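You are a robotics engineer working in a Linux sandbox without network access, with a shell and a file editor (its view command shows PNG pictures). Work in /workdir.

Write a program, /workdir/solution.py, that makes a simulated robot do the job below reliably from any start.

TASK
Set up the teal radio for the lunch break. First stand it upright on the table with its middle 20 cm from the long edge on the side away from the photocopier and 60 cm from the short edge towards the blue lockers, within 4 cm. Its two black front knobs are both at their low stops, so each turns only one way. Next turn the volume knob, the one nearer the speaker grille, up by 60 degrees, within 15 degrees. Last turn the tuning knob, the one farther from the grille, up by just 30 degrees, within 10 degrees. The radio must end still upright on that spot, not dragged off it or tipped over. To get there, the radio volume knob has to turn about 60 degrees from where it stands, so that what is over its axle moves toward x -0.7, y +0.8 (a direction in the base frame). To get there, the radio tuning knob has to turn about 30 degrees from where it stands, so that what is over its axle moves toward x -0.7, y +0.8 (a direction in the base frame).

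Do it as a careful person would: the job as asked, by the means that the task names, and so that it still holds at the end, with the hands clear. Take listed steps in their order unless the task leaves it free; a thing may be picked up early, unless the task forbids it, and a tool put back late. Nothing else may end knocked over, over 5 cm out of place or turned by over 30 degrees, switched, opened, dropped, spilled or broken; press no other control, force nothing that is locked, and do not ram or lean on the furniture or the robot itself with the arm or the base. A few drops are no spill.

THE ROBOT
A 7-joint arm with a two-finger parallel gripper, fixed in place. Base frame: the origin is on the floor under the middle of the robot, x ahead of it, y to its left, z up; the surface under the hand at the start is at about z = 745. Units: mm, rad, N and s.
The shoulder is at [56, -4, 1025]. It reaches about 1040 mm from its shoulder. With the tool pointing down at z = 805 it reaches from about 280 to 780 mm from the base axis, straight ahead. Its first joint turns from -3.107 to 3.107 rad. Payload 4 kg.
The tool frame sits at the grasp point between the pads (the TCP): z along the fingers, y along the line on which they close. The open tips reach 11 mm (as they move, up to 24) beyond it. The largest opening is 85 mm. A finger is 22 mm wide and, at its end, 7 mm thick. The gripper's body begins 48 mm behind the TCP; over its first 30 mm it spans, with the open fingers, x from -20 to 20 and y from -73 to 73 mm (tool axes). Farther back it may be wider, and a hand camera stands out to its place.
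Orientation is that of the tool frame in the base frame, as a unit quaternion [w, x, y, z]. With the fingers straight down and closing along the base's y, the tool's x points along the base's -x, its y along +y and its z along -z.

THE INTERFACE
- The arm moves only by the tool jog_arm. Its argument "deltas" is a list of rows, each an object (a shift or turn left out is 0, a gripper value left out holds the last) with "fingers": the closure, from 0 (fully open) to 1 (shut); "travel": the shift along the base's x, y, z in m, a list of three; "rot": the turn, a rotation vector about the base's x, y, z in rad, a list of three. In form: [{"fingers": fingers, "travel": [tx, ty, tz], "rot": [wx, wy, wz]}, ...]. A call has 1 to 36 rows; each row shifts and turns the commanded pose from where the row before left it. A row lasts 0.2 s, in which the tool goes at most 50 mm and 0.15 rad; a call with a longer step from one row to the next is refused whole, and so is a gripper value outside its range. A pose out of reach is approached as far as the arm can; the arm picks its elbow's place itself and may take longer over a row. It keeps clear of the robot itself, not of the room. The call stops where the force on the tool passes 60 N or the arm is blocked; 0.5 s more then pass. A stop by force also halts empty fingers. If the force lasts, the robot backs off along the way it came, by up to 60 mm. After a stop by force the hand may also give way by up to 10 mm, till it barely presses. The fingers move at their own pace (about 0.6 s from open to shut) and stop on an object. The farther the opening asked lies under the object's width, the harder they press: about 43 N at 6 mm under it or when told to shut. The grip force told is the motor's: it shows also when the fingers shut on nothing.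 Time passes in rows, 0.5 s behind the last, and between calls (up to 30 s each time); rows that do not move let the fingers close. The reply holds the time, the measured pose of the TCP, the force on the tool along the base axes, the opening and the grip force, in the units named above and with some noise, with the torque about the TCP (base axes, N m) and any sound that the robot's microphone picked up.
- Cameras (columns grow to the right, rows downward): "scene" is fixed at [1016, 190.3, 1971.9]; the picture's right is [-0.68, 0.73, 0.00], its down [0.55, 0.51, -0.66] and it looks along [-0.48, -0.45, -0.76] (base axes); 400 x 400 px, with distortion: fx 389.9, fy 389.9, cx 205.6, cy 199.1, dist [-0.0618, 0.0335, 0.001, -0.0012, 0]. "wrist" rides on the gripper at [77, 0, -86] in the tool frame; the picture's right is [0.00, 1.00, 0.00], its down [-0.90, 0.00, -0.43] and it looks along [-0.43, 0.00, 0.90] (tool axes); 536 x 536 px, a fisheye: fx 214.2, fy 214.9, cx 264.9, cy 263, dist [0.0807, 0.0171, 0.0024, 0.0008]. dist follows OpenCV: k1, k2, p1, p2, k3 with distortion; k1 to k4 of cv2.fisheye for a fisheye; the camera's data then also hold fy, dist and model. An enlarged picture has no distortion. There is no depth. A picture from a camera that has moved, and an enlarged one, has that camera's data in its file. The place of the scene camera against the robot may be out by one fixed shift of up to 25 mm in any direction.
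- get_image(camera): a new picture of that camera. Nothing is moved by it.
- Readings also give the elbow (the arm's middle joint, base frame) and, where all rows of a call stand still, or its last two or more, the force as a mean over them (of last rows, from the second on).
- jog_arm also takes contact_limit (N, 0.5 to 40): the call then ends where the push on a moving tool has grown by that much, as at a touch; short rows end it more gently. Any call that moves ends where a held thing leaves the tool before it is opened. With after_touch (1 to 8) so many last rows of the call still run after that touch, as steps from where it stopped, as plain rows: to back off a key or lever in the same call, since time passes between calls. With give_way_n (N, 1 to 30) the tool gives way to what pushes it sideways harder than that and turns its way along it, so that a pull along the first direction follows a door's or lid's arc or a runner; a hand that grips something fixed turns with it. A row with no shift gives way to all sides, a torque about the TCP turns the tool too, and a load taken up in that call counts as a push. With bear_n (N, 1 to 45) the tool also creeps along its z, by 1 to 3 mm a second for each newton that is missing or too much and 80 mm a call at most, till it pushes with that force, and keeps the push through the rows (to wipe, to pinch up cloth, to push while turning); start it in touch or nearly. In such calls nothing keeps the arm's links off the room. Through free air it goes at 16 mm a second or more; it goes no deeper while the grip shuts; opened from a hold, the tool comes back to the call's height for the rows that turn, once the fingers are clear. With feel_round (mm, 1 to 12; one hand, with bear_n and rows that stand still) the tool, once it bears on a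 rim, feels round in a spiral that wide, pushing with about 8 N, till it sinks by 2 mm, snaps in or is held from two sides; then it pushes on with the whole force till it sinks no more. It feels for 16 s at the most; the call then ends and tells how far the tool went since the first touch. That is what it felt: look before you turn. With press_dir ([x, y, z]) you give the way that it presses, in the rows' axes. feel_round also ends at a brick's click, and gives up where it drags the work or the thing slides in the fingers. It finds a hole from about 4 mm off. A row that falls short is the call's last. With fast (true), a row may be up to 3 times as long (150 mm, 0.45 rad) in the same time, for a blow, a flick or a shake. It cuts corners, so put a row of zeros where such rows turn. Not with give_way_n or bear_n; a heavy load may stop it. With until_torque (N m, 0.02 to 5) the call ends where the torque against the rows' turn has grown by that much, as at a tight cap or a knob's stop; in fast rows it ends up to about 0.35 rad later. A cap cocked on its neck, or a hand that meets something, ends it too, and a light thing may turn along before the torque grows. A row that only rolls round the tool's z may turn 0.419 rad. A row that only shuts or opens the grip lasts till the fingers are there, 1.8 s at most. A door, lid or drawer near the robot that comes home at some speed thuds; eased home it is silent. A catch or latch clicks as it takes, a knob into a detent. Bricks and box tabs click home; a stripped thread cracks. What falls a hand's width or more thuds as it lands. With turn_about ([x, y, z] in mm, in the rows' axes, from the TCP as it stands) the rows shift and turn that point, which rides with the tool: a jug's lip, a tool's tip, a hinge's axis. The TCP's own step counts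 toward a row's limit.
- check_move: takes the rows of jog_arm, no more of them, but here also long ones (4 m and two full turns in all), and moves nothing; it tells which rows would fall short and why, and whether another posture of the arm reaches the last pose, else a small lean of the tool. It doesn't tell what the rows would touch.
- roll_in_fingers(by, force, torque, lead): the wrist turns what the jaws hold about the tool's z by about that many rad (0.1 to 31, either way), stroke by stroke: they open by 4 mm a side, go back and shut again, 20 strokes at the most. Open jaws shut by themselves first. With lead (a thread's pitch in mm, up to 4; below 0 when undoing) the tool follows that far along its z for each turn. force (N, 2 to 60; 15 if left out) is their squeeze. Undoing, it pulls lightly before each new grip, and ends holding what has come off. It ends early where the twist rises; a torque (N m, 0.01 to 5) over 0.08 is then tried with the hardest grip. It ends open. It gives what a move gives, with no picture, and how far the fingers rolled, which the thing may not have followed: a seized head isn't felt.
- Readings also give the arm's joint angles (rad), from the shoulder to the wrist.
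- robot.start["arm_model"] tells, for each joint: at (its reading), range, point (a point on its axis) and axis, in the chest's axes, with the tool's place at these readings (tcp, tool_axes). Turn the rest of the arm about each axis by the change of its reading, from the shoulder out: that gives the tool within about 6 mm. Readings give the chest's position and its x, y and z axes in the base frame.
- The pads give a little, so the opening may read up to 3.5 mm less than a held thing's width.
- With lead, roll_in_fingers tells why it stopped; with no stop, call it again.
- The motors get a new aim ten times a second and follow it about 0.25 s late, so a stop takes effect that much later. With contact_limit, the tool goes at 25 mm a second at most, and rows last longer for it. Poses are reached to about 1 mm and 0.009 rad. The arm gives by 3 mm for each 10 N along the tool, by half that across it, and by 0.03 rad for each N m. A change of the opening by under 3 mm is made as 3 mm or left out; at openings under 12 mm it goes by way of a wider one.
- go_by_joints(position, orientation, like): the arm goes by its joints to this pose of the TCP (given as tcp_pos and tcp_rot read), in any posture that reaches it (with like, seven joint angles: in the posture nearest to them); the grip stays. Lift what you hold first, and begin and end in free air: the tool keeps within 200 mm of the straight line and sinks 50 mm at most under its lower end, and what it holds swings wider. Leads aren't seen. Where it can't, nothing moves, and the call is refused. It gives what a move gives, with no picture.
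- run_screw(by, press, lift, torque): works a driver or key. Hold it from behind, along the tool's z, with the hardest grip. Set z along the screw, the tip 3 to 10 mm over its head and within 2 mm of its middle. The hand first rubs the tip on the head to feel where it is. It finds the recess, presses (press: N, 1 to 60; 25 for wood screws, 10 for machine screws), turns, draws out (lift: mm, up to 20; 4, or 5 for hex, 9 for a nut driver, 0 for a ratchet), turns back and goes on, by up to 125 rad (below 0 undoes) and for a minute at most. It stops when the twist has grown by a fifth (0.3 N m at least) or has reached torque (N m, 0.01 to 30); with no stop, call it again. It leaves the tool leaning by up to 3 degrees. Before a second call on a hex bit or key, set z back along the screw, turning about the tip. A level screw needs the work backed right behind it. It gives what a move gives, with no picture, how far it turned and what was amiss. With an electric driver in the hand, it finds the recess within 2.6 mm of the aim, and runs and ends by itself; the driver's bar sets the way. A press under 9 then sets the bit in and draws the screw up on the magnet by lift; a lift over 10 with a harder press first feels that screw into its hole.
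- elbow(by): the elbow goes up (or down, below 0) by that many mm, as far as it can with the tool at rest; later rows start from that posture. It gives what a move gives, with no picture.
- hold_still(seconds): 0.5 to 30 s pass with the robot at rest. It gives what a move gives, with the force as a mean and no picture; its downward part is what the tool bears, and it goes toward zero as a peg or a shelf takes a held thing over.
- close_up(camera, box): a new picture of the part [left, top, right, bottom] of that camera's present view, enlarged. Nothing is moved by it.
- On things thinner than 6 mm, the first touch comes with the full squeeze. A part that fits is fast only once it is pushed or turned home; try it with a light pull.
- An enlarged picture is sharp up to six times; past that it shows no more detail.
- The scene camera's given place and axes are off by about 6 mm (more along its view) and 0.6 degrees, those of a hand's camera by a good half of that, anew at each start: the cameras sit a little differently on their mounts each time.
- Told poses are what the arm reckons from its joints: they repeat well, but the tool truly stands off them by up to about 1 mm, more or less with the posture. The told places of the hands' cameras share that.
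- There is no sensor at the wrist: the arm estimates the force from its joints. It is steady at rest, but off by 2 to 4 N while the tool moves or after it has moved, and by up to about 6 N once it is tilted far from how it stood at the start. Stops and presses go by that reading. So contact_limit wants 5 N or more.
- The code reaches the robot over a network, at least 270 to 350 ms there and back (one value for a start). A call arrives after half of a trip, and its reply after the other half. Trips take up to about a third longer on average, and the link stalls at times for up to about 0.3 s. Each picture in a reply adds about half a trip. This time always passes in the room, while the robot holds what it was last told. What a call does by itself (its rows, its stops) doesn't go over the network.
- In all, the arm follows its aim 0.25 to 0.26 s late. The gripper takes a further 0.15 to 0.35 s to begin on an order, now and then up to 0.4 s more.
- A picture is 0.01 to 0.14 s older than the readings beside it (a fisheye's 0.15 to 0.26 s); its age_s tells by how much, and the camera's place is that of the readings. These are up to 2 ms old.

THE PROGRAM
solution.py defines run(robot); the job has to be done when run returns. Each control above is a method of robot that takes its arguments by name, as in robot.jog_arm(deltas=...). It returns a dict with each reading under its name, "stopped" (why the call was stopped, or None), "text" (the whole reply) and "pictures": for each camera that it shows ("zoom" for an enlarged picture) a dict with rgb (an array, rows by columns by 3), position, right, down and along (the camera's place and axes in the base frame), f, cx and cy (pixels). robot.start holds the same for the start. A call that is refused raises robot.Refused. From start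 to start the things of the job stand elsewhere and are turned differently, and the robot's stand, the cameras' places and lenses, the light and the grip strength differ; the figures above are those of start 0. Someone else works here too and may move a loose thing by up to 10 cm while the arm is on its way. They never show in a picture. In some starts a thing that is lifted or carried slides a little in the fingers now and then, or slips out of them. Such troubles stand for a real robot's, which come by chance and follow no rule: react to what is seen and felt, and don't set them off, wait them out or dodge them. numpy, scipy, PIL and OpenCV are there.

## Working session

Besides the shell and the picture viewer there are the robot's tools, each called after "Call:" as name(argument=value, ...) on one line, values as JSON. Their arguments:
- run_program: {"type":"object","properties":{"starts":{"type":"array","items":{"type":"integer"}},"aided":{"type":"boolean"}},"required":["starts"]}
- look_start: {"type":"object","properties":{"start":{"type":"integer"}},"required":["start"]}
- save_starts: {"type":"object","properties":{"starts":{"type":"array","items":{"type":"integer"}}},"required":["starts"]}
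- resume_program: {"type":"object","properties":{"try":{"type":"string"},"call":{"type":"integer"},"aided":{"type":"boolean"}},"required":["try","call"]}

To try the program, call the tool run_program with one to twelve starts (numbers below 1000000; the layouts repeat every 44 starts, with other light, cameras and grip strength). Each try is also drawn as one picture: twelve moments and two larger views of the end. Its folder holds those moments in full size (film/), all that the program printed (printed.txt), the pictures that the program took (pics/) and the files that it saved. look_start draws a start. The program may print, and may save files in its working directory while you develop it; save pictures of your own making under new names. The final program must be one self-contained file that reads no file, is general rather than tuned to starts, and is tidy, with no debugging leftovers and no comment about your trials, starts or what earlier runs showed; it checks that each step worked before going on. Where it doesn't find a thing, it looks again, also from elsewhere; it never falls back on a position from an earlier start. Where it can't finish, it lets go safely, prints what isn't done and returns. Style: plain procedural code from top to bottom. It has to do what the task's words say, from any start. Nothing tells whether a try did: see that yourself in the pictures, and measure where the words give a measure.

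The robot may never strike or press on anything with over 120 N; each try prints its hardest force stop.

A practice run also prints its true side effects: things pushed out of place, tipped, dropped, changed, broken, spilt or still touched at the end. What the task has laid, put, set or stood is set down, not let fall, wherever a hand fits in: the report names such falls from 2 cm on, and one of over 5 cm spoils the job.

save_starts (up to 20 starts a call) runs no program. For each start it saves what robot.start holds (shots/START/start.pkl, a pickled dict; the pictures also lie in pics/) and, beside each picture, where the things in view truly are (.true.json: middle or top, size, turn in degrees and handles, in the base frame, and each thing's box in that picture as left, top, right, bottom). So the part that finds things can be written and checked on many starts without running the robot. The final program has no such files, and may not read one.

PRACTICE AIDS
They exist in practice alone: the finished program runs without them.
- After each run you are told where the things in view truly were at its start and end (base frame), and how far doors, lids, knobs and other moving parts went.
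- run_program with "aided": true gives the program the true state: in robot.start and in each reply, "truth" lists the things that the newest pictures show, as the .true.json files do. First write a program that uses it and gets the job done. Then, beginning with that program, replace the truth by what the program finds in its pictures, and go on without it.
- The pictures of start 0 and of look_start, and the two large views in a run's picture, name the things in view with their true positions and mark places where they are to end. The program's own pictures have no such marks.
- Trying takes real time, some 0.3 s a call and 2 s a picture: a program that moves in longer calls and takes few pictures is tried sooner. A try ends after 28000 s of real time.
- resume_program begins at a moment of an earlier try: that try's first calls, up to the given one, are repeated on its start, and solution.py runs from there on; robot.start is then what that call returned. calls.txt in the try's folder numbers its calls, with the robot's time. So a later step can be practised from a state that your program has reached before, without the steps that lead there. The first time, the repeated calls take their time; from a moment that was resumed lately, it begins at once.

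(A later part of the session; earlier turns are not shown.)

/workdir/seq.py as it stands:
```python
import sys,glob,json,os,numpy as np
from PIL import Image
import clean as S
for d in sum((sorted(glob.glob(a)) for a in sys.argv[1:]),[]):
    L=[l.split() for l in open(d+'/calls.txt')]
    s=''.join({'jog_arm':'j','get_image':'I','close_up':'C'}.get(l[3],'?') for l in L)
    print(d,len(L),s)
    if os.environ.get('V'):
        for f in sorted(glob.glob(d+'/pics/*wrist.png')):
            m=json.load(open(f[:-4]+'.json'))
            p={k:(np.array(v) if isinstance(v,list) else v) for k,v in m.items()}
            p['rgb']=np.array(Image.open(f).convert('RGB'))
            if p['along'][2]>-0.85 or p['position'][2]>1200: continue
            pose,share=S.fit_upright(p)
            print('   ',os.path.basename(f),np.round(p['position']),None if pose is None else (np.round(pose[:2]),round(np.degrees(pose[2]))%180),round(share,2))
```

Call:
run_program(starts=[8837,8812,8817,8821,8814,8805,8810,8813,8816,8824,8825,8835])

```text
start 8837: the program ran to its end; ended at 103 s after 61 calls; force stops 0; side effects: none; picture: runs/036_start8837/film.png
truly, at the start (base frame, mm): radio middle [167.0, -294.0, 841.0], turned 19.0 degrees; lunch table top [100.0, -600.0, 745.0], turned -90.0 degrees; radio volume knob middle [233.0, -326.0, 801.0], turned to 0.0 degrees (shut 0.0, open 270.0); radio tuning knob middle [277.0, -311.0, 801.0], turned to 0.0 degrees (shut 0.0, open 270.0); pepper mill middle [180.0, -630.0, 835.0], turned -90.0 degrees; salt shaker middle [100.0, -620.0, 789.0], turned -90.0 degrees; sugar pourer middle [0.0, -640.0, 812.0], turned -90.0 degrees
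truly, at the end (base frame, mm): radio middle [103.0, -401.0, 841.0], turned -91.0 degrees; lunch table top [100.0, -600.0, 745.0], turned -90.0 degrees; radio volume knob middle [51.0, -452.0, 801.0], turned to 60.3 degrees (shut 0.0, open 270.0); radio tuning knob middle [50.0, -499.0, 801.0], turned to 30.9 degrees (shut 0.0, open 270.0); pepper mill middle [180.0, -630.0, 835.0], turned -90.0 degrees; salt shaker middle [100.0, -620.0, 789.0], turned -90.0 degrees; sugar pourer middle [0.0, -640.0, 812.0], turned -90.0 degrees
truly, parts that move: radio volume knob turns from 0 (shut) to 270 (open) degrees: 0 at the start, 0 to 60.3 on the way, 60.3 at the end; radio tuning knob turns from 0 (shut) to 270 (open) degrees: 0 at the start, 0 to 30.9 on the way, 30.9 at the end; label maker h key slides from 0 (shut) to 2 (open) mm: -0 at the start, -0 to -0 on the way, -0 at the end; label maker j key slides from 0 (shut) to 2 (open) mm: -0 at the start, -0 to -0 on the way, -0 at the end; label maker k key slides from 0 (shut) to 2 (open) mm: -0 at the start, -0 to -0 on the way, -0 at the end; label maker l key slides from 0 (shut) to 2 (open) mm: -0 at the start, -0 to -0 on the way, -0 at the end; label maker v key slides from 0 (shut) to 2 (open) mm: -0 at the start, -0 to -0 on the way, -0 at the end; label maker b key slides from 0 (shut) to 2 (open) mm: -0 at the start, -0 to -0 on the way, -0 at the end
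The radio stands on its spot, with both knobs turned up.

start 8812: the program ran to its end; ended at 110 s after 72 calls; force stops 0; side effects: none; picture: runs/036_start8812/film.png
truly, at the start (base frame, mm): radio middle [288.0, -331.0, 841.0], turned -141.0 degrees; lunch table top [200.0, -650.0, 745.0], turned -90.0 degrees; radio volume knob middle [216.0, -324.0, 801.0], turned to 0.0 degrees (shut 0.0, open 270.0); radio tuning knob middle [179.0, -353.0, 801.0], turned to 0.0 degrees (shut 0.0, open 270.0); empty lime can middle [600.0, -370.0, 806.0], turned -90.0 degrees; paper cup middle [670.0, -550.0, 790.0], turned -90.0 degrees
truly, at the end (base frame, mm): radio middle [202.0, -458.0, 841.0], turned -89.0 degrees; lunch table top [200.0, -650.0, 745.0], turned -90.0 degrees; radio volume knob middle [151.0, -511.0, 801.0], turned to 59.5 degrees (shut 0.0, open 270.0); radio tuning knob middle [152.0, -557.0, 801.0], turned to 30.1 degrees (shut 0.0, open 270.0); pepper mill middle [280.0, -680.0, 835.0], turned -90.0 degrees; salt shaker middle [200.0, -670.0, 789.0], turned -90.0 degrees; sugar pourer middle [100.0, -690.0, 812.0], turned -90.0 degrees
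truly, parts that move: radio volume knob turns from 0 (shut) to 270 (open) degrees: 0 at the start, 0 to 59.6 on the way, 59.5 at the end; radio tuning knob turns from 0 (shut) to 270 (open) degrees: 0 at the start, 0 to 30.1 on the way, 30.1 at the end; label maker y key slides from 0 (shut) to 2 (open) mm: -0 at the start, -0 to -0 on the way, -0 at the end; label maker t key slides from 0 (shut) to 2 (open) mm: -0 at the start, -0 to -0 on the way, -0 at the end; label maker u key slides from 0 (shut) to 2 (open) mm: -0 at the start, -0 to -0 on the way, -0 at the end; label maker r key slides from 0 (shut) to 2 (open) mm: -0 at the start, -0 to -0 on the way, -0 at the end; label maker i key slides from 0 (shut) to 2 (open) mm: -0 at the start, -0 to -0 on the way, -0 at the end; label maker e key slides from 0 (shut) to 2 (open) mm: -0 at the start, -0 to -0 on the way, -0 at the end
The radio stands on its spot, with both knobs turned up.

start 8817: the program ran to its end; ended at 96 s after 61 calls; force stops 0; side effects: none; picture: runs/036_start8817/film.png
truly, at the start (base frame, mm): radio middle [275.0, -336.0, 841.0], turned -26.0 degrees; lunch table top [100.0, -650.0, 745.0], turned -90.0 degrees; radio volume knob middle [300.0, -405.0, 801.0], turned to 0.0 degrees (shut 0.0, open 270.0); radio tuning knob middle [342.0, -425.0, 801.0], turned to 0.0 degrees (shut 0.0, open 270.0); empty lime can middle [500.0, -370.0, 806.0], turned -90.0 degrees; paper cup middle [570.0, -550.0, 790.0], turned -90.0 degrees
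truly, at the end (base frame, mm): radio middle [98.0, -451.0, 841.0], turned -91.0 degrees; lunch table top [100.0, -650.0, 745.0], turned -90.0 degrees; radio volume knob middle [46.0, -502.0, 801.0], turned to 60.3 degrees (shut 0.0, open 270.0); radio tuning knob middle [45.0, -549.0, 801.0], turned to 29.7 degrees (shut 0.0, open 270.0); pepper mill middle [180.0, -680.0, 835.0], turned -90.0 degrees; salt shaker middle [100.0, -670.0, 789.0], turned -90.0 degrees; sugar pourer middle [0.0, -690.0, 812.0], turned -90.0 degrees
truly, parts that move: radio volume knob turns from 0 (shut) to 270 (open) degrees: 0 at the start, 0 to 60.3 on the way, 60.3 at the end; radio tuning knob turns from 0 (shut) to 270 (open) degrees: 0 at the start, 0 to 29.7 on the way, 29.7 at the end; label maker t key slides from 0 (shut) to 2 (open) mm: -0 at the start, -0 to -0 on the way, -0 at the end; label maker y key slides from 0 (shut) to 2 (open) mm: -0 at the start, -0 to -0 on the way, -0 at the end; label maker r key slides from 0 (shut) to 2 (open) mm: -0 at the start, -0 to -0 on the way, -0 at the end; label maker u key slides from 0 (shut) to 2 (open) mm: -0 at the start, -0 to -0 on the way, -0 at the end; label maker e key slides from 0 (shut) to 2 (open) mm: -0 at the start, -0 to -0 on the way, -0 at the end; label maker i key slides from 0 (shut) to 2 (open) mm: -0 at the start, -0 to -0 on the way, -0 at the end
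The radio stands on its spot, with both knobs turned up.

start 8821: the program ran to its end; ended at 103 s after 61 calls; force stops 0; side effects: none; picture: runs/036_start8821/film.png
truly, at the start (base frame, mm): radio middle [344.0, -339.0, 841.0], turned -165.0 degrees; lunch table top [150.0, -650.0, 745.0], turned -90.0 degrees; radio volume knob middle [281.0, -302.0, 801.0], turned to 0.0 degrees (shut 0.0, open 270.0); radio tuning knob middle [235.0, -314.0, 801.0], turned to 0.0 degrees (shut 0.0, open 270.0); empty lime can middle [550.0, -370.0, 806.0], turned -90.0 degrees
truly, at the end (base frame, mm): radio middle [160.0, -451.0, 841.0], turned -90.0 degrees; lunch table top [150.0, -650.0, 745.0], turned -90.0 degrees; radio volume knob middle [108.0, -503.0, 801.0], turned to 60.6 degrees (shut 0.0, open 270.0); radio tuning knob middle [108.0, -550.0, 801.0], turned to 30.3 degrees (shut 0.0, open 270.0); pepper mill middle [230.0, -680.0, 835.0], turned -90.0 degrees; salt shaker middle [150.0, -670.0, 789.0], turned -90.0 degrees; sugar pourer middle [50.0, -690.0, 812.0], turned -90.0 degrees
truly, parts that move: radio volume knob turns from 0 (shut) to 270 (open) degrees: 0 at the start, 0 to 61.4 on the way, 60.6 at the end; radio tuning knob turns from 0 (shut) to 270 (open) degrees: 0 at the start, 0 to 30.3 on the way, 30.3 at the end; label maker k key slides from 0 (shut) to 2 (open) mm: -0 at the start, -0 to -0 on the way, -0 at the end; label maker l key slides from 0 (shut) to 2 (open) mm: -0 at the start, -0 to -0 on the way, -0 at the end; label maker v key slides from 0 (shut) to 2 (open) mm: -0 at the start, -0 to -0 on the way, -0 at the end; label maker b key slides from 0 (shut) to 2 (open) mm: -0 at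 the start, -0 to -0 on the way, -0 at the end; label maker c key slides from 0 (shut) to 2 (open) mm: -0 at the start, -0 to -0 on the way, -0 at the end; label maker n key slides from 0 (shut) to 2 (open) mm: -0 at the start, -0 to -0 on the way, -0 at the end
The radio stands on its spot, with both knobs turned up.

start 8814: the program ran to its end; ended at 99 s after 63 calls; force stops 0; side effects: none; picture: runs/036_start8814/film.png
truly, at the start (base frame, mm): radio middle [241.0, -392.0, 841.0], turned 147.0 degrees; lunch table top [100.0, -700.0, 745.0], turned -90.0 degrees; radio volume knob middle [226.0, -321.0, 801.0], turned to 0.0 degrees (shut 0.0, open 270.0); radio tuning knob middle [187.0, -295.0, 801.0], turned to 0.0 degrees (shut 0.0, open 270.0); sugar pourer middle [0.0, -740.0, 812.0], turned -90.0 degrees; salt shaker middle [100.0, -720.0, 789.0], turned -90.0 degrees; pepper mill middle [180.0, -730.0, 835.0], turned -90.0 degrees; empty cherry can middle [-320.0, -400.0, 806.0], turned -40.0 degrees
truly, at the end (base frame, mm): radio middle [98.0, -498.0, 841.0], turned -91.0 degrees; lunch table top [100.0, -700.0, 745.0], turned -90.0 degrees; radio volume knob middle [45.0, -549.0, 801.0], turned to 60.0 degrees (shut 0.0, open 270.0); radio tuning knob middle [45.0, -596.0, 801.0], turned to 30.5 degrees (shut 0.0, open 270.0); pepper mill middle [180.0, -730.0, 835.0], turned -90.0 degrees; salt shaker middle [100.0, -720.0, 789.0], turned -90.0 degrees; sugar pourer middle [0.0, -740.0, 812.0], turned -90.0 degrees
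truly, parts that move: radio volume knob turns from 0 (shut) to 270 (open) degrees: 0 at the start, 0 to 60 on the way, 60 at the end; radio tuning knob turns from 0 (shut) to 270 (open) degrees: 0 at the start, 0 to 30.5 on the way, 30.5 at the end; label maker g key slides from 0 (shut) to 2 (open) mm: -0 at the start, -0 to -0 on the way, -0 at the end; label maker h key slides from 0 (shut) to 2 (open) mm: -0 at the start, -0 to -0 on the way, -0 at the end; label maker j key slides from 0 (shut) to 2 (open) mm: -0 at the start, -0 to -0 on the way, -0 at the end; label maker k key slides from 0 (shut) to 2 (open) mm: -0 at the start, -0 to -0 on the way, -0 at the end; label maker l key slides from 0 (shut) to 2 (open) mm: -0 at the start, -0 to -0 on the way, -0 at the end; label maker v key slides from 0 (shut) to 2 (open) mm: -0 at the start, -0 to -0 on the way, -0 at the end
The radio stands on its spot, with both knobs turned up.

start 8805: the program ran to its end; ended at 123 s after 76 calls; force stops 0; side effects: none; picture: runs/036_start8805/film.png
truly, at the start (base frame, mm): radio middle [157.0, -371.0, 841.0], turned 74.0 degrees; lunch table top [100.0, -650.0, 745.0], turned -90.0 degrees; radio volume knob middle [221.0, -335.0, 801.0], turned to 0.0 degrees (shut 0.0, open 270.0); radio tuning knob middle [234.0, -290.0, 801.0], turned to 0.0 degrees (shut 0.0, open 270.0); empty lime can middle [500.0, -370.0, 806.0], turned -90.0 degrees; paper cup middle [570.0, -550.0, 790.0], turned -90.0 degrees
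truly, at the end (base frame, mm): radio middle [97.0, -453.0, 841.0], turned -90.0 degrees; lunch table top [100.0, -650.0, 745.0], turned -90.0 degrees; radio volume knob middle [45.0, -505.0, 801.0], turned to 59.6 degrees (shut 0.0, open 270.0); radio tuning knob middle [45.0, -552.0, 801.0], turned to 30.0 degrees (shut 0.0, open 270.0); pepper mill middle [180.0, -680.0, 835.0], turned -90.0 degrees; salt shaker middle [100.0, -670.0, 789.0], turned -90.0 degrees; sugar pourer middle [0.0, -690.0, 812.0], turned -90.0 degrees
truly, parts that move: radio volume knob turns from 0 (shut) to 270 (open) degrees: 0 at the start, 0 to 59.6 on the way, 59.6 at the end; radio tuning knob turns from 0 (shut) to 270 (open) degrees: 0 at the start, 0 to 30 on the way, 30 at the end; label maker h key slides from 0 (shut) to 2 (open) mm: -0 at the start, -0 to -0 on the way, -0 at the end; label maker j key slides from 0 (shut) to 2 (open) mm: -0 at the start, -0 to -0 on the way, -0 at the end; label maker k key slides from 0 (shut) to 2 (open) mm: -0 at the start, -0 to -0 on the way, -0 at the end; label maker l key slides from 0 (shut) to 2 (open) mm: -0 at the start, -0 to -0 on the way, -0 at the end; label maker v key slides from 0 (shut) to 2 (open) mm: -0 at the start, -0 to -0 on the way, -0 at the end; label maker c key slides from 0 (shut) to 2 (open) mm: -0 at the start, -0 to -0 on the way, -0 at the end
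The radio stands on its spot, with both knobs turned up.

start 8810: the program ran to its end; ended at 105 s after 62 calls; force stops 0; side effects: none; picture: runs/036_start8810/film.png
truly, at the start (base frame, mm): radio middle [316.0, -383.0, 841.0], turned 114.0 degrees; lunch table top [200.0, -650.0, 745.0], turned -90.0 degrees; radio volume knob middle [341.0, -314.0, 801.0], turned to 0.0 degrees (shut 0.0, open 270.0); radio tuning knob middle [322.0, -272.0, 801.0], turned to 0.0 degrees (shut 0.0, open 270.0); sugar pourer middle [100.0, -690.0, 812.0], turned -90.0 degrees; salt shaker middle [200.0, -670.0, 789.0], turned -90.0 degrees; pepper mill middle [280.0, -680.0, 835.0], turned -90.0 degrees; empty cherry can middle [-220.0, -350.0, 806.0], turned -40.0 degrees; label maker q key middle [-248.0, -425.0, 774.0], slid to -0.0 (shut 0.0, open 2.0); label maker w key middle [-248.0, -445.0, 774.0], slid to -0.0 (shut 0.0, open 2.0); label maker e key middle [-248.0, -465.0, 774.0], slid to -0.0 (shut 0.0, open 2.0); label maker r key middle [-248.0, -485.0, 774.0], slid to -0.0 (shut 0.0, open 2.0)
truly, at the end (base frame, mm): radio middle [202.0, -455.0, 841.0], turned -91.0 degrees; lunch table top [200.0, -650.0, 745.0], turned -90.0 degrees; radio volume knob middle [150.0, -506.0, 801.0], turned to 59.4 degrees (shut 0.0, open 270.0); radio tuning knob middle [150.0, -553.0, 801.0], turned to 30.4 degrees (shut 0.0, open 270.0); pepper mill middle [280.0, -680.0, 835.0], turned -90.0 degrees; salt shaker middle [200.0, -670.0, 789.0], turned -90.0 degrees; sugar pourer middle [100.0, -690.0, 812.0], turned -90.0 degrees
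truly, parts that move: radio volume knob turns from 0 (shut) to 270 (open) degrees: 0 at the start, 0 to 59.4 on the way, 59.4 at the end; radio tuning knob turns from 0 (shut) to 270 (open) degrees: 0 at the start, 0 to 30.5 on the way, 30.4 at the end; label maker q key slides from 0 (shut) to 2 (open) mm: -0 at the start, -0 to -0 on the way, -0 at the end; label maker w key slides from 0 (shut) to 2 (open) mm: -0 at the start, -0 to -0 on the way, -0 at the end; label maker e key slides from 0 (shut) to 2 (open) mm: -0 at the start, -0 to -0 on the way, -0 at the end; label maker r key slides from 0 (shut) to 2 (open) mm: -0 at the start, -0 to -0 on the way, -0 at the end; label maker g key slides from 0 (shut) to 2 (open) mm: -0 at the start, -0 to -0 on the way, -0 at the end; label maker j key slides from 0 (shut) to 2 (open) mm: -0 at the start, -0 to -0 on the way, -0 at the end
The radio stands on its spot, with both knobs turned up.

start 8813: the program ran to its end; ended at 131 s after 88 calls; force stops 0; side effects: none; picture: runs/036_start8813/film.png
truly, at the start (base frame, mm): radio middle [302.0, -353.0, 841.0], turned -132.0 degrees; lunch table top [150.0, -650.0, 745.0], turned -90.0 degrees; radio volume knob middle [229.0, -357.0, 801.0], turned to 0.0 degrees (shut 0.0, open 270.0); radio tuning knob middle [197.0, -391.0, 801.0], turned to 0.0 degrees (shut 0.0, open 270.0); empty lime can middle [550.0, -370.0, 806.0], turned -90.0 degrees; paper cup middle [620.0, -550.0, 790.0], turned -90.0 degrees
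truly, at the end (base frame, mm): radio middle [145.0, -459.0, 841.0], turned -89.0 degrees; lunch table top [150.0, -650.0, 745.0], turned -90.0 degrees; radio volume knob middle [95.0, -512.0, 801.0], turned to 59.7 degrees (shut 0.0, open 270.0); radio tuning knob middle [95.0, -558.0, 801.0], turned to 30.0 degrees (shut 0.0, open 270.0); pepper mill middle [230.0, -680.0, 835.0], turned -90.0 degrees; salt shaker middle [150.0, -670.0, 789.0], turned -90.0 degrees; sugar pourer middle [50.0, -690.0, 812.0], turned -90.0 degrees
truly, parts that move: radio volume knob turns from 0 (shut) to 270 (open) degrees: 0 at the start, 0 to 59.7 on the way, 59.7 at the end; radio tuning knob turns from 0 (shut) to 270 (open) degrees: 0 at the start, 0 to 30 on the way, 30 at the end; label maker y key slides from 0 (shut) to 2 (open) mm: -0 at the start, -0 to -0 on the way, -0 at the end; label maker t key slides from 0 (shut) to 2 (open) mm: -0 at the start, -0 to -0 on the way, -0 at the end; label maker u key slides from 0 (shut) to 2 (open) mm: -0 at the start, -0 to -0 on the way, -0 at the end; label maker r key slides from 0 (shut) to 2 (open) mm: -0 at the start, -0 to -0 on the way, -0 at the end; label maker i key slides from 0 (shut) to 2 (open) mm: -0 at the start, -0 to -0 on the way, -0 at the end; label maker e key slides from 0 (shut) to 2 (open) mm: -0 at the start, -0 to -0 on the way, -0 at the end
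The radio stands on its spot, with both knobs turned up.

start 8816: the program ran to its end; ended at 93 s after 59 calls; force stops 0; side effects: none; picture: runs/036_start8816/film.png
truly, at the start (base frame, mm): radio middle [342.0, -375.0, 841.0], turned -40.0 degrees; lunch table top [150.0, -600.0, 745.0], turned -90.0 degrees; radio volume knob middle [348.0, -448.0, 801.0], turned to 0.0 degrees (shut 0.0, open 270.0); radio tuning knob middle [384.0, -478.0, 801.0], turned to 0.0 degrees (shut 0.0, open 270.0); sugar pourer middle [50.0, -640.0, 812.0], turned -90.0 degrees; salt shaker middle [150.0, -620.0, 789.0], turned -90.0 degrees; pepper mill middle [230.0, -630.0, 835.0], turned -90.0 degrees; empty cherry can middle [-270.0, -300.0, 806.0], turned -40.0 degrees; label maker t key middle [-298.0, -455.0, 774.0], slid to -0.0 (shut 0.0, open 2.0); label maker y key middle [-298.0, -475.0, 774.0], slid to -0.0 (shut 0.0, open 2.0); label maker r key middle [-298.0, -435.0, 774.0], slid to -0.0 (shut 0.0, open 2.0); label maker u key middle [-298.0, -495.0, 774.0], slid to -0.0 (shut 0.0, open 2.0); label maker e key middle [-298.0, -415.0, 774.0], slid to -0.0 (shut 0.0, open 2.0); label maker i key middle [-298.0, -515.0, 774.0], slid to -0.0 (shut 0.0, open 2.0); label maker w key middle [-298.0, -395.0, 774.0], slid to -0.0 (shut 0.0, open 2.0); label maker middle [-313.0, -465.0, 776.0], turned -90.0 degrees
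truly, at the end (base frame, mm): radio middle [144.0, -400.0, 841.0], turned -92.0 degrees; lunch table top [150.0, -600.0, 745.0], turned -90.0 degrees; radio volume knob middle [91.0, -451.0, 801.0], turned to 60.7 degrees (shut 0.0, open 270.0); radio tuning knob middle [90.0, -497.0, 801.0], turned to 30.6 degrees (shut 0.0, open 270.0); pepper mill middle [230.0, -630.0, 835.0], turned -90.0 degrees; salt shaker middle [150.0, -620.0, 789.0], turned -90.0 degrees; sugar pourer middle [50.0, -640.0, 812.0], turned -90.0 degrees
truly, parts that move: radio volume knob turns from 0 (shut) to 270 (open) degrees: 0 at the start, 0 to 60.7 on the way, 60.7 at the end; radio tuning knob turns from 0 (shut) to 270 (open) degrees: 0 at the start, 0 to 30.6 on the way, 30.6 at the end; label maker t key slides from 0 (shut) to 2 (open) mm: -0 at the start, -0 to -0 on the way, -0 at the end; label maker y key slides from 0 (shut) to 2 (open) mm: -0 at the start, -0 to -0 on the way, -0 at the end; label maker r key slides from 0 (shut) to 2 (open) mm: -0 at the start, -0 to -0 on the way, -0 at the end; label maker u key slides from 0 (shut) to 2 (open) mm: -0 at the start, -0 to -0 on the way, -0 at the end; label maker e key slides from 0 (shut) to 2 (open) mm: -0 at the start, -0 to -0 on the way, -0 at the end; label maker i key slides from 0 (shut) to 2 (open) mm: -0 at the start, -0 to -0 on the way, -0 at the end
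The radio stands on its spot, with both knobs turned up.

start 8824: the program ran to its end; ended at 112 s after 72 calls; force stops 0; side effects: none; picture: runs/036_start8824/film.png
truly, at the start (base frame, mm): radio middle [283.0, -498.0, 841.0], turned -170.0 degrees; lunch table top [100.0, -650.0, 745.0], turned -90.0 degrees; radio volume knob middle [223.0, -456.0, 801.0], turned to 0.0 degrees (shut 0.0, open 270.0); radio tuning knob middle [177.0, -464.0, 801.0], turned to 0.0 degrees (shut 0.0, open 270.0); empty cherry can middle [-320.0, -350.0, 806.0], turned -40.0 degrees; sugar pourer middle [0.0, -690.0, 812.0], turned -90.0 degrees; label maker w key middle [-348.0, -445.0, 774.0], slid to -0.0 (shut 0.0, open 2.0); label maker e key middle [-348.0, -465.0, 774.0], slid to -0.0 (shut 0.0, open 2.0); label maker q key middle [-348.0, -425.0, 774.0], slid to -0.0 (shut 0.0, open 2.0); label maker r key middle [-348.0, -485.0, 774.0], slid to -0.0 (shut 0.0, open 2.0); label maker t key middle [-348.0, -505.0, 774.0], slid to -0.0 (shut 0.0, open 2.0); label maker y key middle [-348.0, -525.0, 774.0], slid to -0.0 (shut 0.0, open 2.0); label maker middle [-363.0, -515.0, 776.0], turned -90.0 degrees; label maker u key middle [-348.0, -545.0, 774.0], slid to -0.0 (shut 0.0, open 2.0); label maker s key middle [-368.0, -455.0, 774.0], slid to -0.0 (shut 0.0, open 2.0); label maker a key middle [-368.0, -435.0, 774.0], slid to -0.0 (shut 0.0, open 2.0)
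truly, at the end (base frame, mm): radio middle [103.0, -449.0, 841.0], turned -91.0 degrees; lunch table top [100.0, -650.0, 745.0], turned -90.0 degrees; radio volume knob middle [50.0, -500.0, 801.0], turned to 60.2 degrees (shut 0.0, open 270.0); radio tuning knob middle [49.0, -546.0, 801.0], turned to 30.5 degrees (shut 0.0, open 270.0); pepper mill middle [180.0, -680.0, 835.0], turned -90.0 degrees; salt shaker middle [100.0, -670.0, 789.0], turned -90.0 degrees; sugar pourer middle [0.0, -690.0, 812.0], turned -90.0 degrees
truly, parts that move: radio volume knob turns from 0 (shut) to 270 (open) degrees: 0 at the start, 0 to 60.2 on the way, 60.2 at the end; radio tuning knob turns from 0 (shut) to 270 (open) degrees: 0 at the start, 0 to 30.6 on the way, 30.5 at the end; label maker w key slides from 0 (shut) to 2 (open) mm: -0 at the start, -0 to -0 on the way, -0 at the end; label maker e key slides from 0 (shut) to 2 (open) mm: -0 at the start, -0 to -0 on the way, -0 at the end; label maker q key slides from 0 (shut) to 2 (open) mm: -0 at the start, -0 to -0 on the way, -0 at the end; label maker r key slides from 0 (shut) to 2 (open) mm: -0 at the start, -0 to -0 on the way, -0 at the end; label maker t key slides from 0 (shut) to 2 (open) mm: -0 at the start, -0 to -0 on the way, -0 at the end; label maker y key slides from 0 (shut) to 2 (open) mm: -0 at the start, -0 to -0 on the way, -0 at the end
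The radio stands on its spot, with both knobs turned up.

start 8825: the program ran to its end; ended at 102 s after 63 calls; force stops 0; side effects: none; picture: runs/036_start8825/film.png
truly, at the start (base frame, mm): radio middle [259.0, -435.0, 841.0], turned 89.0 degrees; lunch table top [150.0, -650.0, 745.0], turned -90.0 degrees; radio volume knob middle [311.0, -383.0, 801.0], turned to 0.0 degrees (shut 0.0, open 270.0); radio tuning knob middle [311.0, -337.0, 801.0], turned to 0.0 degrees (shut 0.0, open 270.0); empty lime can middle [550.0, -370.0, 806.0], turned -90.0 degrees; pepper mill middle [230.0, -680.0, 835.0], turned -90.0 degrees
truly, at the end (base frame, mm): radio middle [149.0, -457.0, 841.0], turned -89.0 degrees; lunch table top [150.0, -650.0, 745.0], turned -90.0 degrees; radio volume knob middle [99.0, -509.0, 801.0], turned to 60.3 degrees (shut 0.0, open 270.0); radio tuning knob middle [99.0, -556.0, 801.0], turned to 30.1 degrees (shut 0.0, open 270.0); pepper mill middle [230.0, -680.0, 835.0], turned -90.0 degrees; salt shaker middle [150.0, -670.0, 789.0], turned -90.0 degrees; sugar pourer middle [50.0, -690.0, 812.0], turned -90.0 degrees
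truly, parts that move: radio volume knob turns from 0 (shut) to 270 (open) degrees: 0 at the start, 0 to 60.6 on the way, 60.3 at the end; radio tuning knob turns from 0 (shut) to 270 (open) degrees: 0 at the start, 0 to 30.1 on the way, 30.1 at the end; label maker h key slides from 0 (shut) to 2 (open) mm: -0 at the start, -0 to -0 on the way, -0 at the end; label maker j key slides from 0 (shut) to 2 (open) mm: -0 at the start, -0 to -0 on the way, -0 at the end; label maker k key slides from 0 (shut) to 2 (open) mm: -0 at the start, -0 to -0 on the way, -0 at the end; label maker l key slides from 0 (shut) to 2 (open) mm: -0 at the start, -0 to -0 on the way, -0 at the end; label maker v key slides from 0 (shut) to 2 (open) mm: -0 at the start, -0 to -0 on the way, -0 at the end; label maker b key slides from 0 (shut) to 2 (open) mm: -0 at the start, -0 to -0 on the way, -0 at the end
The radio stands on its spot, with both knobs turned up.

start 8835: the program ran to its end; ended at 139 s after 87 calls; force stops 0; side effects: none; picture: runs/036_start8835/film.png
truly, at the start (base frame, mm): radio middle [338.0, -529.0, 841.0], turned 93.0 degrees; radio volume knob middle [387.0, -474.0, 801.0], turned to 0.0 degrees (shut 0.0, open 270.0); radio tuning knob middle [385.0, -428.0, 801.0], turned to 0.0 degrees (shut 0.0, open 270.0); empty lime can middle [500.0, -420.0, 806.0], turned -90.0 degrees
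truly, at the end (base frame, mm): radio middle [98.0, -503.0, 841.0], turned -91.0 degrees; lunch table top [100.0, -700.0, 745.0], turned -90.0 degrees; radio volume knob middle [45.0, -553.0, 801.0], turned to 59.1 degrees (shut 0.0, open 270.0); radio tuning knob middle [44.0, -600.0, 801.0], turned to 29.8 degrees (shut 0.0, open 270.0); pepper mill middle [180.0, -730.0, 835.0], turned -90.0 degrees; salt shaker middle [100.0, -720.0, 789.0], turned -90.0 degrees; sugar pourer middle [0.0, -740.0, 812.0], turned -90.0 degrees
truly, parts that move: radio volume knob turns from 0 (shut) to 270 (open) degrees: 0 at the start, 0 to 59.1 on the way, 59.1 at the end; radio tuning knob turns from 0 (shut) to 270 (open) degrees: 0 at the start, 0 to 29.8 on the way, 29.8 at the end; label maker g key slides from 0 (shut) to 2 (open) mm: -0 at the start, -0 to -0 on the way, -0 at the end; label maker h key slides from 0 (shut) to 2 (open) mm: -0 at the start, -0 to -0 on the way, -0 at the end; label maker j key slides from 0 (shut) to 2 (open) mm: -0 at the start, -0 to -0 on the way, -0 at the end; label maker k key slides from 0 (shut) to 2 (open) mm: -0 at the start, -0 to -0 on the way, -0 at the end; label maker l key slides from 0 (shut) to 2 (open) mm: -0 at the start, -0 to -0 on the way, -0 at the end; label maker v key slides from 0 (shut) to 2 (open) mm: -0 at the start, -0 to -0 on the way, -0 at the end
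The radio stands on its spot, with both knobs turned up.
```

```bash
cd /workdir && cmp solution.py clean.py && echo same && wc -l solution.py && ls runs | tail -40 && V=1 python seq.py runs/036_start8812 runs/036_start8805 runs/036_start8813 runs/036_start8824 runs/036_start8835 2>&1 | cut -c1-400 | head -120
```

```text
same
731 solution.py
032_start255
032_start256
032_start257
032_start258
034_start251
034_start259
034_start260
034_start261
034_start262
034_start263
034_start264
034_start265
034_start266
034_start267
034_start268
034_start295
035_start5001
035_start5012
035_start5023
035_start5034
035_start5046
035_start5057
035_start5068
035_start5079
035_start5091
035_start5102
035_start5113
035_start5124
036_start8805
036_start8810
036_start8812
036_start8813
036_start8814
036_start8816
036_start8817
036_start8821
036_start8824
036_start8825
036_start8835
036_start8837
runs/036_start8812 72 jjIjIjIjIjIjjIjjjjjjIjIjjIjjjjjjjjjIjIjICjICjjjjjjICjICjICjjjjjjICjICjjI
    000_wrist.png [ 398. -222. 1106.] (array([ 348., -285.]), 38) 0.62
    011_wrist.png [ 226. -388. 1124.] (array([ 289., -331.]), 39) 1.0
    014_wrist.png [ 227. -381. 1067.] (array([ 289., -331.]), 39) 0.98
    017_wrist.png [ 226. -381. 1027.] (array([ 287., -330.]), 41) 0.94
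    026_wrist.png [ 225. -508. 1125.] (array([ 292., -444.]), 41) 1.0
    029_wrist.png [ 232. -496. 1067.] (array([ 292., -444.]), 40) 1.0
    032_wrist.png [ 230. -496. 1026.] (array([ 290., -442.]), 42) 0.96
    045_wrist.png [ 201. -535. 1126.] (array([ 203., -456.]), 91) 0.95
    048_wrist.png [ 108. -522. 1125.] (array([ 203., -457.]), 92) 0.74
    090_wrist.png [ 202. -535. 1125.] (array([ 201., -457.]), 91) 1.0
runs/036_start8805 76 jjIjIjIjIjIjjIjjjjjjjIjIjjIjjjjjjjjjjjjIjIjICjICjjjjjjICjICjICjjjjjjICjICjjI
    000_wrist.png [ 276. -241. 1114.] (array([ 155., -367.]), 73) 0.68
    012_wrist.png [ 179. -297. 1125.] (array([ 157., -371.]), 74) 1.0
    014_wrist.png [ 176. -297. 1067.] (array([ 157., -372.]), 74) 0.96
    018_wrist.png [ 176. -297. 1027.] (array([ 158., -372.]), 74) 0.91
    028_wrist.png [ 185. -384. 1125.] (array([ 153., -455.]), 63) 1.0
    030_wrist.png [ 185. -386. 1067.] (array([ 153., -455.]), 63) 0.99
    034_wrist.png [ 186. -386. 1027.] (array([ 154., -455.]), 63) 0.94
    050_wrist.png [  94. -530. 1126.] (array([  94., -452.]), 90) 1.0
    053_wrist.png [-1.000e+00 -5.140e+02  1.126e+03] (array([  94., -456.]), 91) 0.82
    094_wrist.png [  96. -530. 1125.] (array([  93., -452.]), 90) 1.0
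runs/036_start8813 88 jjIjIjIjIjIjjIjjjjjjjIjIjIjjIjjjjjjIjIjIjjIjjjjjjjjIjIjICjICjjjjjjICjICjICjjjjjjICjICjjI
    000_wrist.png [ 438. -178. 1082.] (array([ 299., -342.]), 42) 0.7
    011_wrist.png [ 248. -417. 1122.] (array([ 302., -350.]), 48) 0.85
    014_wrist.png [ 249. -411. 1065.] (array([ 303., -348.]), 49) 0.63
    017_wrist.png [ 248. -410. 1023.] (array([ 300., -345.]), 52) 0.61
    028_wrist.png [ 169. -531. 1122.] (array([ 222., -454.]), 68) 0.63
    030_wrist.png [ 194. -530. 1123.] (array([ 222., -453.]), 69) 0.85
    033_wrist.png [ 193. -529. 1064.] (array([ 224., -453.]), 67) 0.6
    036_wrist.png [ 193. -529. 1025.] (array([ 223., -452.]), 67) 0.57
    045_wrist.png [ 144. -533. 1122.] (array([ 164., -450.]), 83) 0.71
    048_wrist.png [ 157. -532. 1122.] (array([ 164., -450.]), 84) 0.86
    050_wrist.png [ 156. -532. 1065.] (array([ 165., -449.]), 84) 0.54
    054_wrist.png [ 156. -532. 1024.] (array([ 165., -448.]), 82) 0.54
    065_wrist.png [ 144. -533. 1123.] (array([ 144., -451.]), 90) 0.86
    068_wrist.png [  48. -518. 1123.] (array([ 145., -457.]), 89) 0.49
    110_wrist.png [ 146. -533. 1123.] (array([ 142., -456.]), 91) 0.88
runs/036_start8824 72 jjIjIjIjIjIjjIjjjjjIjIjjIjjjjjjjjjjIjIjICjICjjjjjjICjICjICjjjjjjICjICjjI
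    000_wrist.png [-168. -450. 1088.] (array([  89., -486.]), 164) 0.49
    012_wrist.png [ 208. -511. 1126.] (array([ 277., -496.]), 10) 1.0
    014_wrist.png [ 206. -510. 1067.] (array([ 277., -495.]), 10) 0.98
    018_wrist.png [ 206. -511. 1026.] (array([ 276., -494.]), 11) 0.92
    025_wrist.png [ 206. -512. 1125.] (array([ 278., -498.]), 9) 0.99
    027_wrist.png [ 206. -513. 1067.] (array([ 278., -498.]), 9) 1.0
    031_wrist.png [ 207. -511. 1026.] (array([ 277., -496.]), 10) 0.93
    046_wrist.png [ 103. -529. 1125.] (array([ 102., -457.]), 90) 0.89
    049_wrist.png [  11. -514. 1125.] (array([ 110., -456.]), 91) 0.74
    091_wrist.png [ 106. -528. 1125.] (array([ 100., -454.]), 89) 0.91
runs/036_start8835 87 jIjIjIjIjIjjIjjjjjjIjIjjIjjjjjjjjIjIjjIjjjjjjjjjjjIjIjICjICjjjjjjICjICjICjjjjjjICjICjjI
    000_wrist.png [ 374.  -81. 1142.] (array([ 333., -526.]), 91) 0.83
    011_wrist.png [ 322. -452. 1123.] (array([ 337., -527.]), 92) 1.0
    013_wrist.png [ 333. -452. 1067.] (array([ 337., -527.]), 92) 0.98
    017_wrist.png [ 333. -452. 1027.] (array([ 338., -527.]), 92) 0.88
    025_wrist.png [ 310. -428. 1125.] (array([ 316., -505.]), 88) 1.0
    028_wrist.png [ 317. -429. 1068.] (array([ 316., -504.]), 89) 0.99
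    031_wrist.png [ 317. -429. 1027.] (array([ 316., -505.]), 89) 0.87
    043_wrist.png [ 290. -497. 1125.] (array([ 227., -507.]), 15) 1.0
    045_wrist.png [ 298. -486. 1067.] (array([ 227., -507.]), 15) 1.0
    049_wrist.png [ 299. -485. 1027.] (array([ 227., -507.]), 15) 0.91
    064_wrist.png [  98. -581. 1125.] (array([  98., -504.]), 89) 1.0
    067_wrist.png [ 1.000e+00 -5.630e+02  1.125e+03] (array([  98., -504.]), 90) 0.82
    107_wrist.png [  96. -579. 1125.] (array([  97., -504.]), 89) 1.0
```

```bash
cd /workdir && cat seq.py && for d in runs/036_*; do echo "== $d"; ls $d | tr '\n' ' '; echo; cat $d/printed.txt; done
```

```text
import sys,glob,json,os,numpy as np
from PIL import Image
import clean as S
for d in sum((sorted(glob.glob(a)) for a in sys.argv[1:]),[]):
    L=[l.split() for l in open(d+'/calls.txt')]
    s=''.join({'jog_arm':'j','get_image':'I','close_up':'C'}.get(l[3],'?') for l in L)
    print(d,len(L),s)
    if os.environ.get('V'):
        for f in sorted(glob.glob(d+'/pics/*wrist.png')):
            m=json.load(open(f[:-4]+'.json'))
            p={k:(np.array(v) if isinstance(v,list) else v) for k,v in m.items()}
            p['rgb']=np.array(Image.open(f).convert('RGB'))
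            if p['along'][2]>-0.85 or p['position'][2]>1200: continue
            pose,share=S.fit_upright(p)
            print('   ',os.path.basename(f),np.round(p['position']),None if pose is None else (np.round(pose[:2]),round(np.degrees(pose[2]))%180),round(share,2))
== runs/036_start8805
calls.txt film film.png pics printed.txt solution.py 
The radio stands on its spot, with both knobs turned up.
== runs/036_start8810
calls.txt film film.png pics printed.txt solution.py 
The radio stands on its spot, with both knobs turned up.
== runs/036_start8812
calls.txt film film.png pics printed.txt solution.py 
The radio stands on its spot, with both knobs turned up.
== runs/036_start8813
calls.txt film film.png pics printed.txt solution.py 
The radio stands on its spot, with both knobs turned up.
== runs/036_start8814
calls.txt film film.png pics printed.txt solution.py 
The radio stands on its spot, with both knobs turned up.
== runs/036_start8816
calls.txt film film.png pics printed.txt solution.py 
The radio stands on its spot, with both knobs turned up.
== runs/036_start8817
calls.txt film film.png pics printed.txt solution.py 
The radio stands on its spot, with both knobs turned up.
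== runs/036_start8821
calls.txt film film.png pics printed.txt solution.py 
The radio stands on its spot, with both knobs turned up.
== runs/036_start8824
calls.txt film film.png pics printed.txt solution.py 
The radio stands on its spot, with both knobs turned up.
== runs/036_start8825
calls.txt film film.png pics printed.txt solution.py 
The radio stands on its spot, with both knobs turned up.
== runs/036_start8835
calls.txt film film.png pics printed.txt solution.py 
The radio stands on its spot, with both knobs turned up.
== runs/036_start8837
calls.txt film film.png pics printed.txt solution.py 
The radio stands on its spot, with both knobs turned up.
```

```bash
cd /workdir && for s in 8812 8805 8813 8824 8835; do echo "== $s"; sed -n 12,48p runs/036_start$s/calls.txt | cut -c1-170; done | head -150; grep -n "def carry" -A60 solution.py | head -130
```

```text
== 8812
12 18.8 s jog_arm
13 21.3 s jog_arm
14 21.6 s get_image
15 24.0 s jog_arm
16 25.6 s jog_arm
17 28.3 s jog_arm
18 29.9 s jog_arm
19 31.5 s jog_arm
20 32.5 s jog_arm
21 32.8 s get_image
22 34.4 s jog_arm
23 34.8 s get_image
24 36.7 s jog_arm
25 39.3 s jog_arm
26 39.7 s get_image
27 41.5 s jog_arm
28 43.1 s jog_arm
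29 45.6 s jog_arm
30 47.3 s jog_arm
31 49.4 s jog_arm
32 51.8 s jog_arm
33 53.4 s jog_arm
34 55.0 s jog_arm
35 56.0 s jog_arm
36 56.4 s get_image
37 60.7 s jog_arm
38 61.1 s get_image
39 64.7 s jog_arm
40 65.2 s get_image
41 65.7 s close_up
42 67.9 s jog_arm
43 68.4 s get_image
44 68.8 s close_up
45 71.4 s jog_arm
46 73.4 s jog_arm
47 77.1 s jog_arm
48 79.0 s jog_arm
== 8805
12 24.4 s jog_arm
13 27.0 s jog_arm
14 27.4 s get_image
15 29.7 s jog_arm
16 31.3 s jog_arm
17 34.0 s jog_arm
18 34.7 s jog_arm
19 36.3 s jog_arm
20 38.4 s jog_arm
21 39.5 s jog_arm
22 39.9 s get_image
23 41.6 s jog_arm
24 41.9 s get_image
25 43.8 s jog_arm
26 46.4 s jog_arm
27 46.8 s get_image
28 48.8 s jog_arm
29 50.5 s jog_arm
30 53.0 s jog_arm
31 55.6 s jog_arm
32 58.0 s jog_arm
33 60.4 s jog_arm
34 61.9 s jog_arm
35 64.2 s jog_arm
36 65.8 s jog_arm
37 67.5 s jog_arm
38 69.0 s jog_arm
39 70.0 s jog_arm
40 70.3 s get_image
41 74.6 s jog_arm
42 74.9 s get_image
43 78.3 s jog_arm
44 78.6 s get_image
45 79.1 s close_up
46 81.4 s jog_arm
47 81.7 s get_image
48 82.2 s close_up
== 8813
12 19.4 s jog_arm
13 22.0 s jog_arm
14 22.4 s get_image
15 24.4 s jog_arm
16 26.0 s jog_arm
17 28.4 s jog_arm
18 30.5 s jog_arm
19 32.0 s jog_arm
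20 33.6 s jog_arm
21 34.6 s jog_arm
22 35.0 s get_image
23 36.7 s jog_arm
24 37.0 s get_image
25 38.6 s jog_arm
26 38.9 s get_image
27 41.0 s jog_arm
28 43.6 s jog_arm
29 43.9 s get_image
30 46.3 s jog_arm
31 47.9 s jog_arm
32 50.0 s jog_arm
33 51.4 s jog_arm
34 53.3 s jog_arm
35 54.3 s jog_arm
36 54.6 s get_image
37 56.0 s jog_arm
38 56.3 s get_image
39 57.9 s jog_arm
40 58.2 s get_image
41 60.2 s jog_arm
42 62.9 s jog_arm
43 63.2 s get_image
44 65.7 s jog_arm
45 67.4 s jog_arm
46 68.8 s jog_arm
47 70.8 s jog_arm
48 73.1 s jog_arm
== 8824
12 20.7 s jog_arm
13 23.3 s jog_arm
14 23.7 s get_image
15 25.8 s jog_arm
16 27.6 s jog_arm
17 29.0 s jog_arm
18 30.9 s jog_arm
19 31.9 s jog_arm
20 32.2 s get_image
21 34.0 s jog_arm
22 34.3 s get_image
23 36.3 s jog_arm
24 39.0 s jog_arm
25 39.4 s get_image
26 41.5 s jog_arm
27 43.1 s jog_arm
28 45.6 s jog_arm
29 48.2 s jog_arm
30 50.1 s jog_arm
31 52.1 s jog_arm
32 54.6 s jog_arm
33 56.3 s jog_arm
34 57.9 s jog_arm
35 59.0 s jog_arm
36 59.4 s get_image
37 63.6 s jog_arm
38 64.0 s get_image
39 67.4 s jog_arm
40 67.8 s get_image
41 68.3 s close_up
42 70.2 s jog_arm
43 70.5 s get_image
44 71.1 s close_up
45 73.9 s jog_arm
46 75.4 s jog_arm
608:def carry_way(radio, end):
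609-    """Radio poses that lead unturned into the lane along the table's long edge, then turning along it to the end."""
610-    lane = np.array([np.clip(radio[0], end[0] - LANE_LENGTH, end[0] + LANE_LENGTH), end[1], radio[2]])
611-    way = []
612-    for first, last in ((radio, lane), (lane, end)):
613-        count = int(max(np.hypot(*(last - first)[:2]) / 16, abs(last[2] - first[2]) / 0.08)) + 1
614-        way += list(np.linspace(first, last, count + 1)[1:])
615-    return way
616-
617-
618:def carry(arm, radio, end):
619-    """Carries the gripped radio just above the table for as long as the hand bears it. Gives about where it is."""
620-    unloaded, heading = arm["now"]["ft_force"][2], hand_heading(arm)
621-    offset, axes = tcp(arm) + CARRY_LIFT * UP - on_radio(radio, [0, 0, 0]), orientation(arm["now"])
622-    poses = []
623-    for pose in carry_way(radio, end):
624-        turn = turned(UP, pose[2] - radio[2])
625-        poses.append((on_radio(pose, [0, 0, 0]) + turn @ offset, turn @ axes))
626-    shift_tool(arm, CARRY_LIFT * UP, step=5)
627-    for first in range(0, len(poses), 8):
628-        bears = holds_handle(arm) and unloaded - arm["now"]["ft_force"][2] > 5
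629-        if not (bears and follow(arm, poses[first:first + 8])):
630-            break
631-    return np.append(tcp(arm)[:2], wrap(radio[2] + hand_heading(arm) - heading))
632-
633-
634-def let_go(arm):
635-    """Sets the radio down if the hand still has it, frees the handle, rises and opens."""
636-    if holds_handle(arm) and tcp(arm)[2] > GRIP_Z + 2:
637-        shift_tool(arm, (GRIP_Z - 3 - tcp(arm)[2]) * UP, step=4, contact_limit=9)
638-    if 2 < arm["now"]["opening"] < 40:
639-        set_fingers(arm, ROUND_HANDLE)
640-    rise(arm)
641-    set_fingers(arm, OPEN)
642-
643-
644-# ---------------------------------------------------------------- turning the knobs
645-
646-def knob_pose(face, radio, roll, gap):
647-    """The tool's pose with its tips that far in front of a knob's face, rolled about the knob's axle."""
648-    right, back, _ = turned(UP, radio[2]).T
649-    fingers = back * np.cos(KNOB_TILT) - UP * np.sin(KNOB_TILT)
650-    axes = turned(back, roll) @ np.column_stack([np.cross(right, fingers), right, fingers])
651-    return face - gap * back - TCP_TO_TIPS * axes[:, 2], axes
652-
653-
654-def look_for_knob(arm, radio, along):
655-    """Looks at a knob from before it, from more spots if need be. Gives its face and its pointer's angle, or None."""
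656-    for spot in KNOB_VIEWS:
657-        if not follow(arm, [knob_pose(on_radio(radio, spot), radio, 0.0, 0.0)], step=22):
658-            break
659-        face, pointer = see_knob(arm, radio, along)
660-        if pointer is not None:
661-            return face, pointer
662-    return None
663-
664-
665-def twist_knob(arm, radio, along, face, angle):
666-    """Grips a knob, turns it about its axle, lets go and backs off. False if the knob wasn't there to grip."""
667-    roll = KNOB_FIRST_ROLL - min(angle, 0.0)
668-    if not follow(arm, [knob_pose(face, radio, roll, 25.0)], step=20, fingers=ROUND_KNOB):
669-        return False
670-    from_near, _ = see_knob(arm, radio, along)
671-    if from_near is None or np.linalg.norm(from_near - face) > 6:
672-        return False
673-    face = (face + from_near) / 2
674-    gripped = follow(arm, [knob_pose(face, radio, roll, -KNOB_BITE)], step=5, contact_limit=7)
675-    if gripped:
676-        set_fingers(arm, ON_KNOB)
677-        gripped = abs(arm["now"]["opening"] - 2 * KNOB_RADIUS) < 3.5
678-    if gripped:
```

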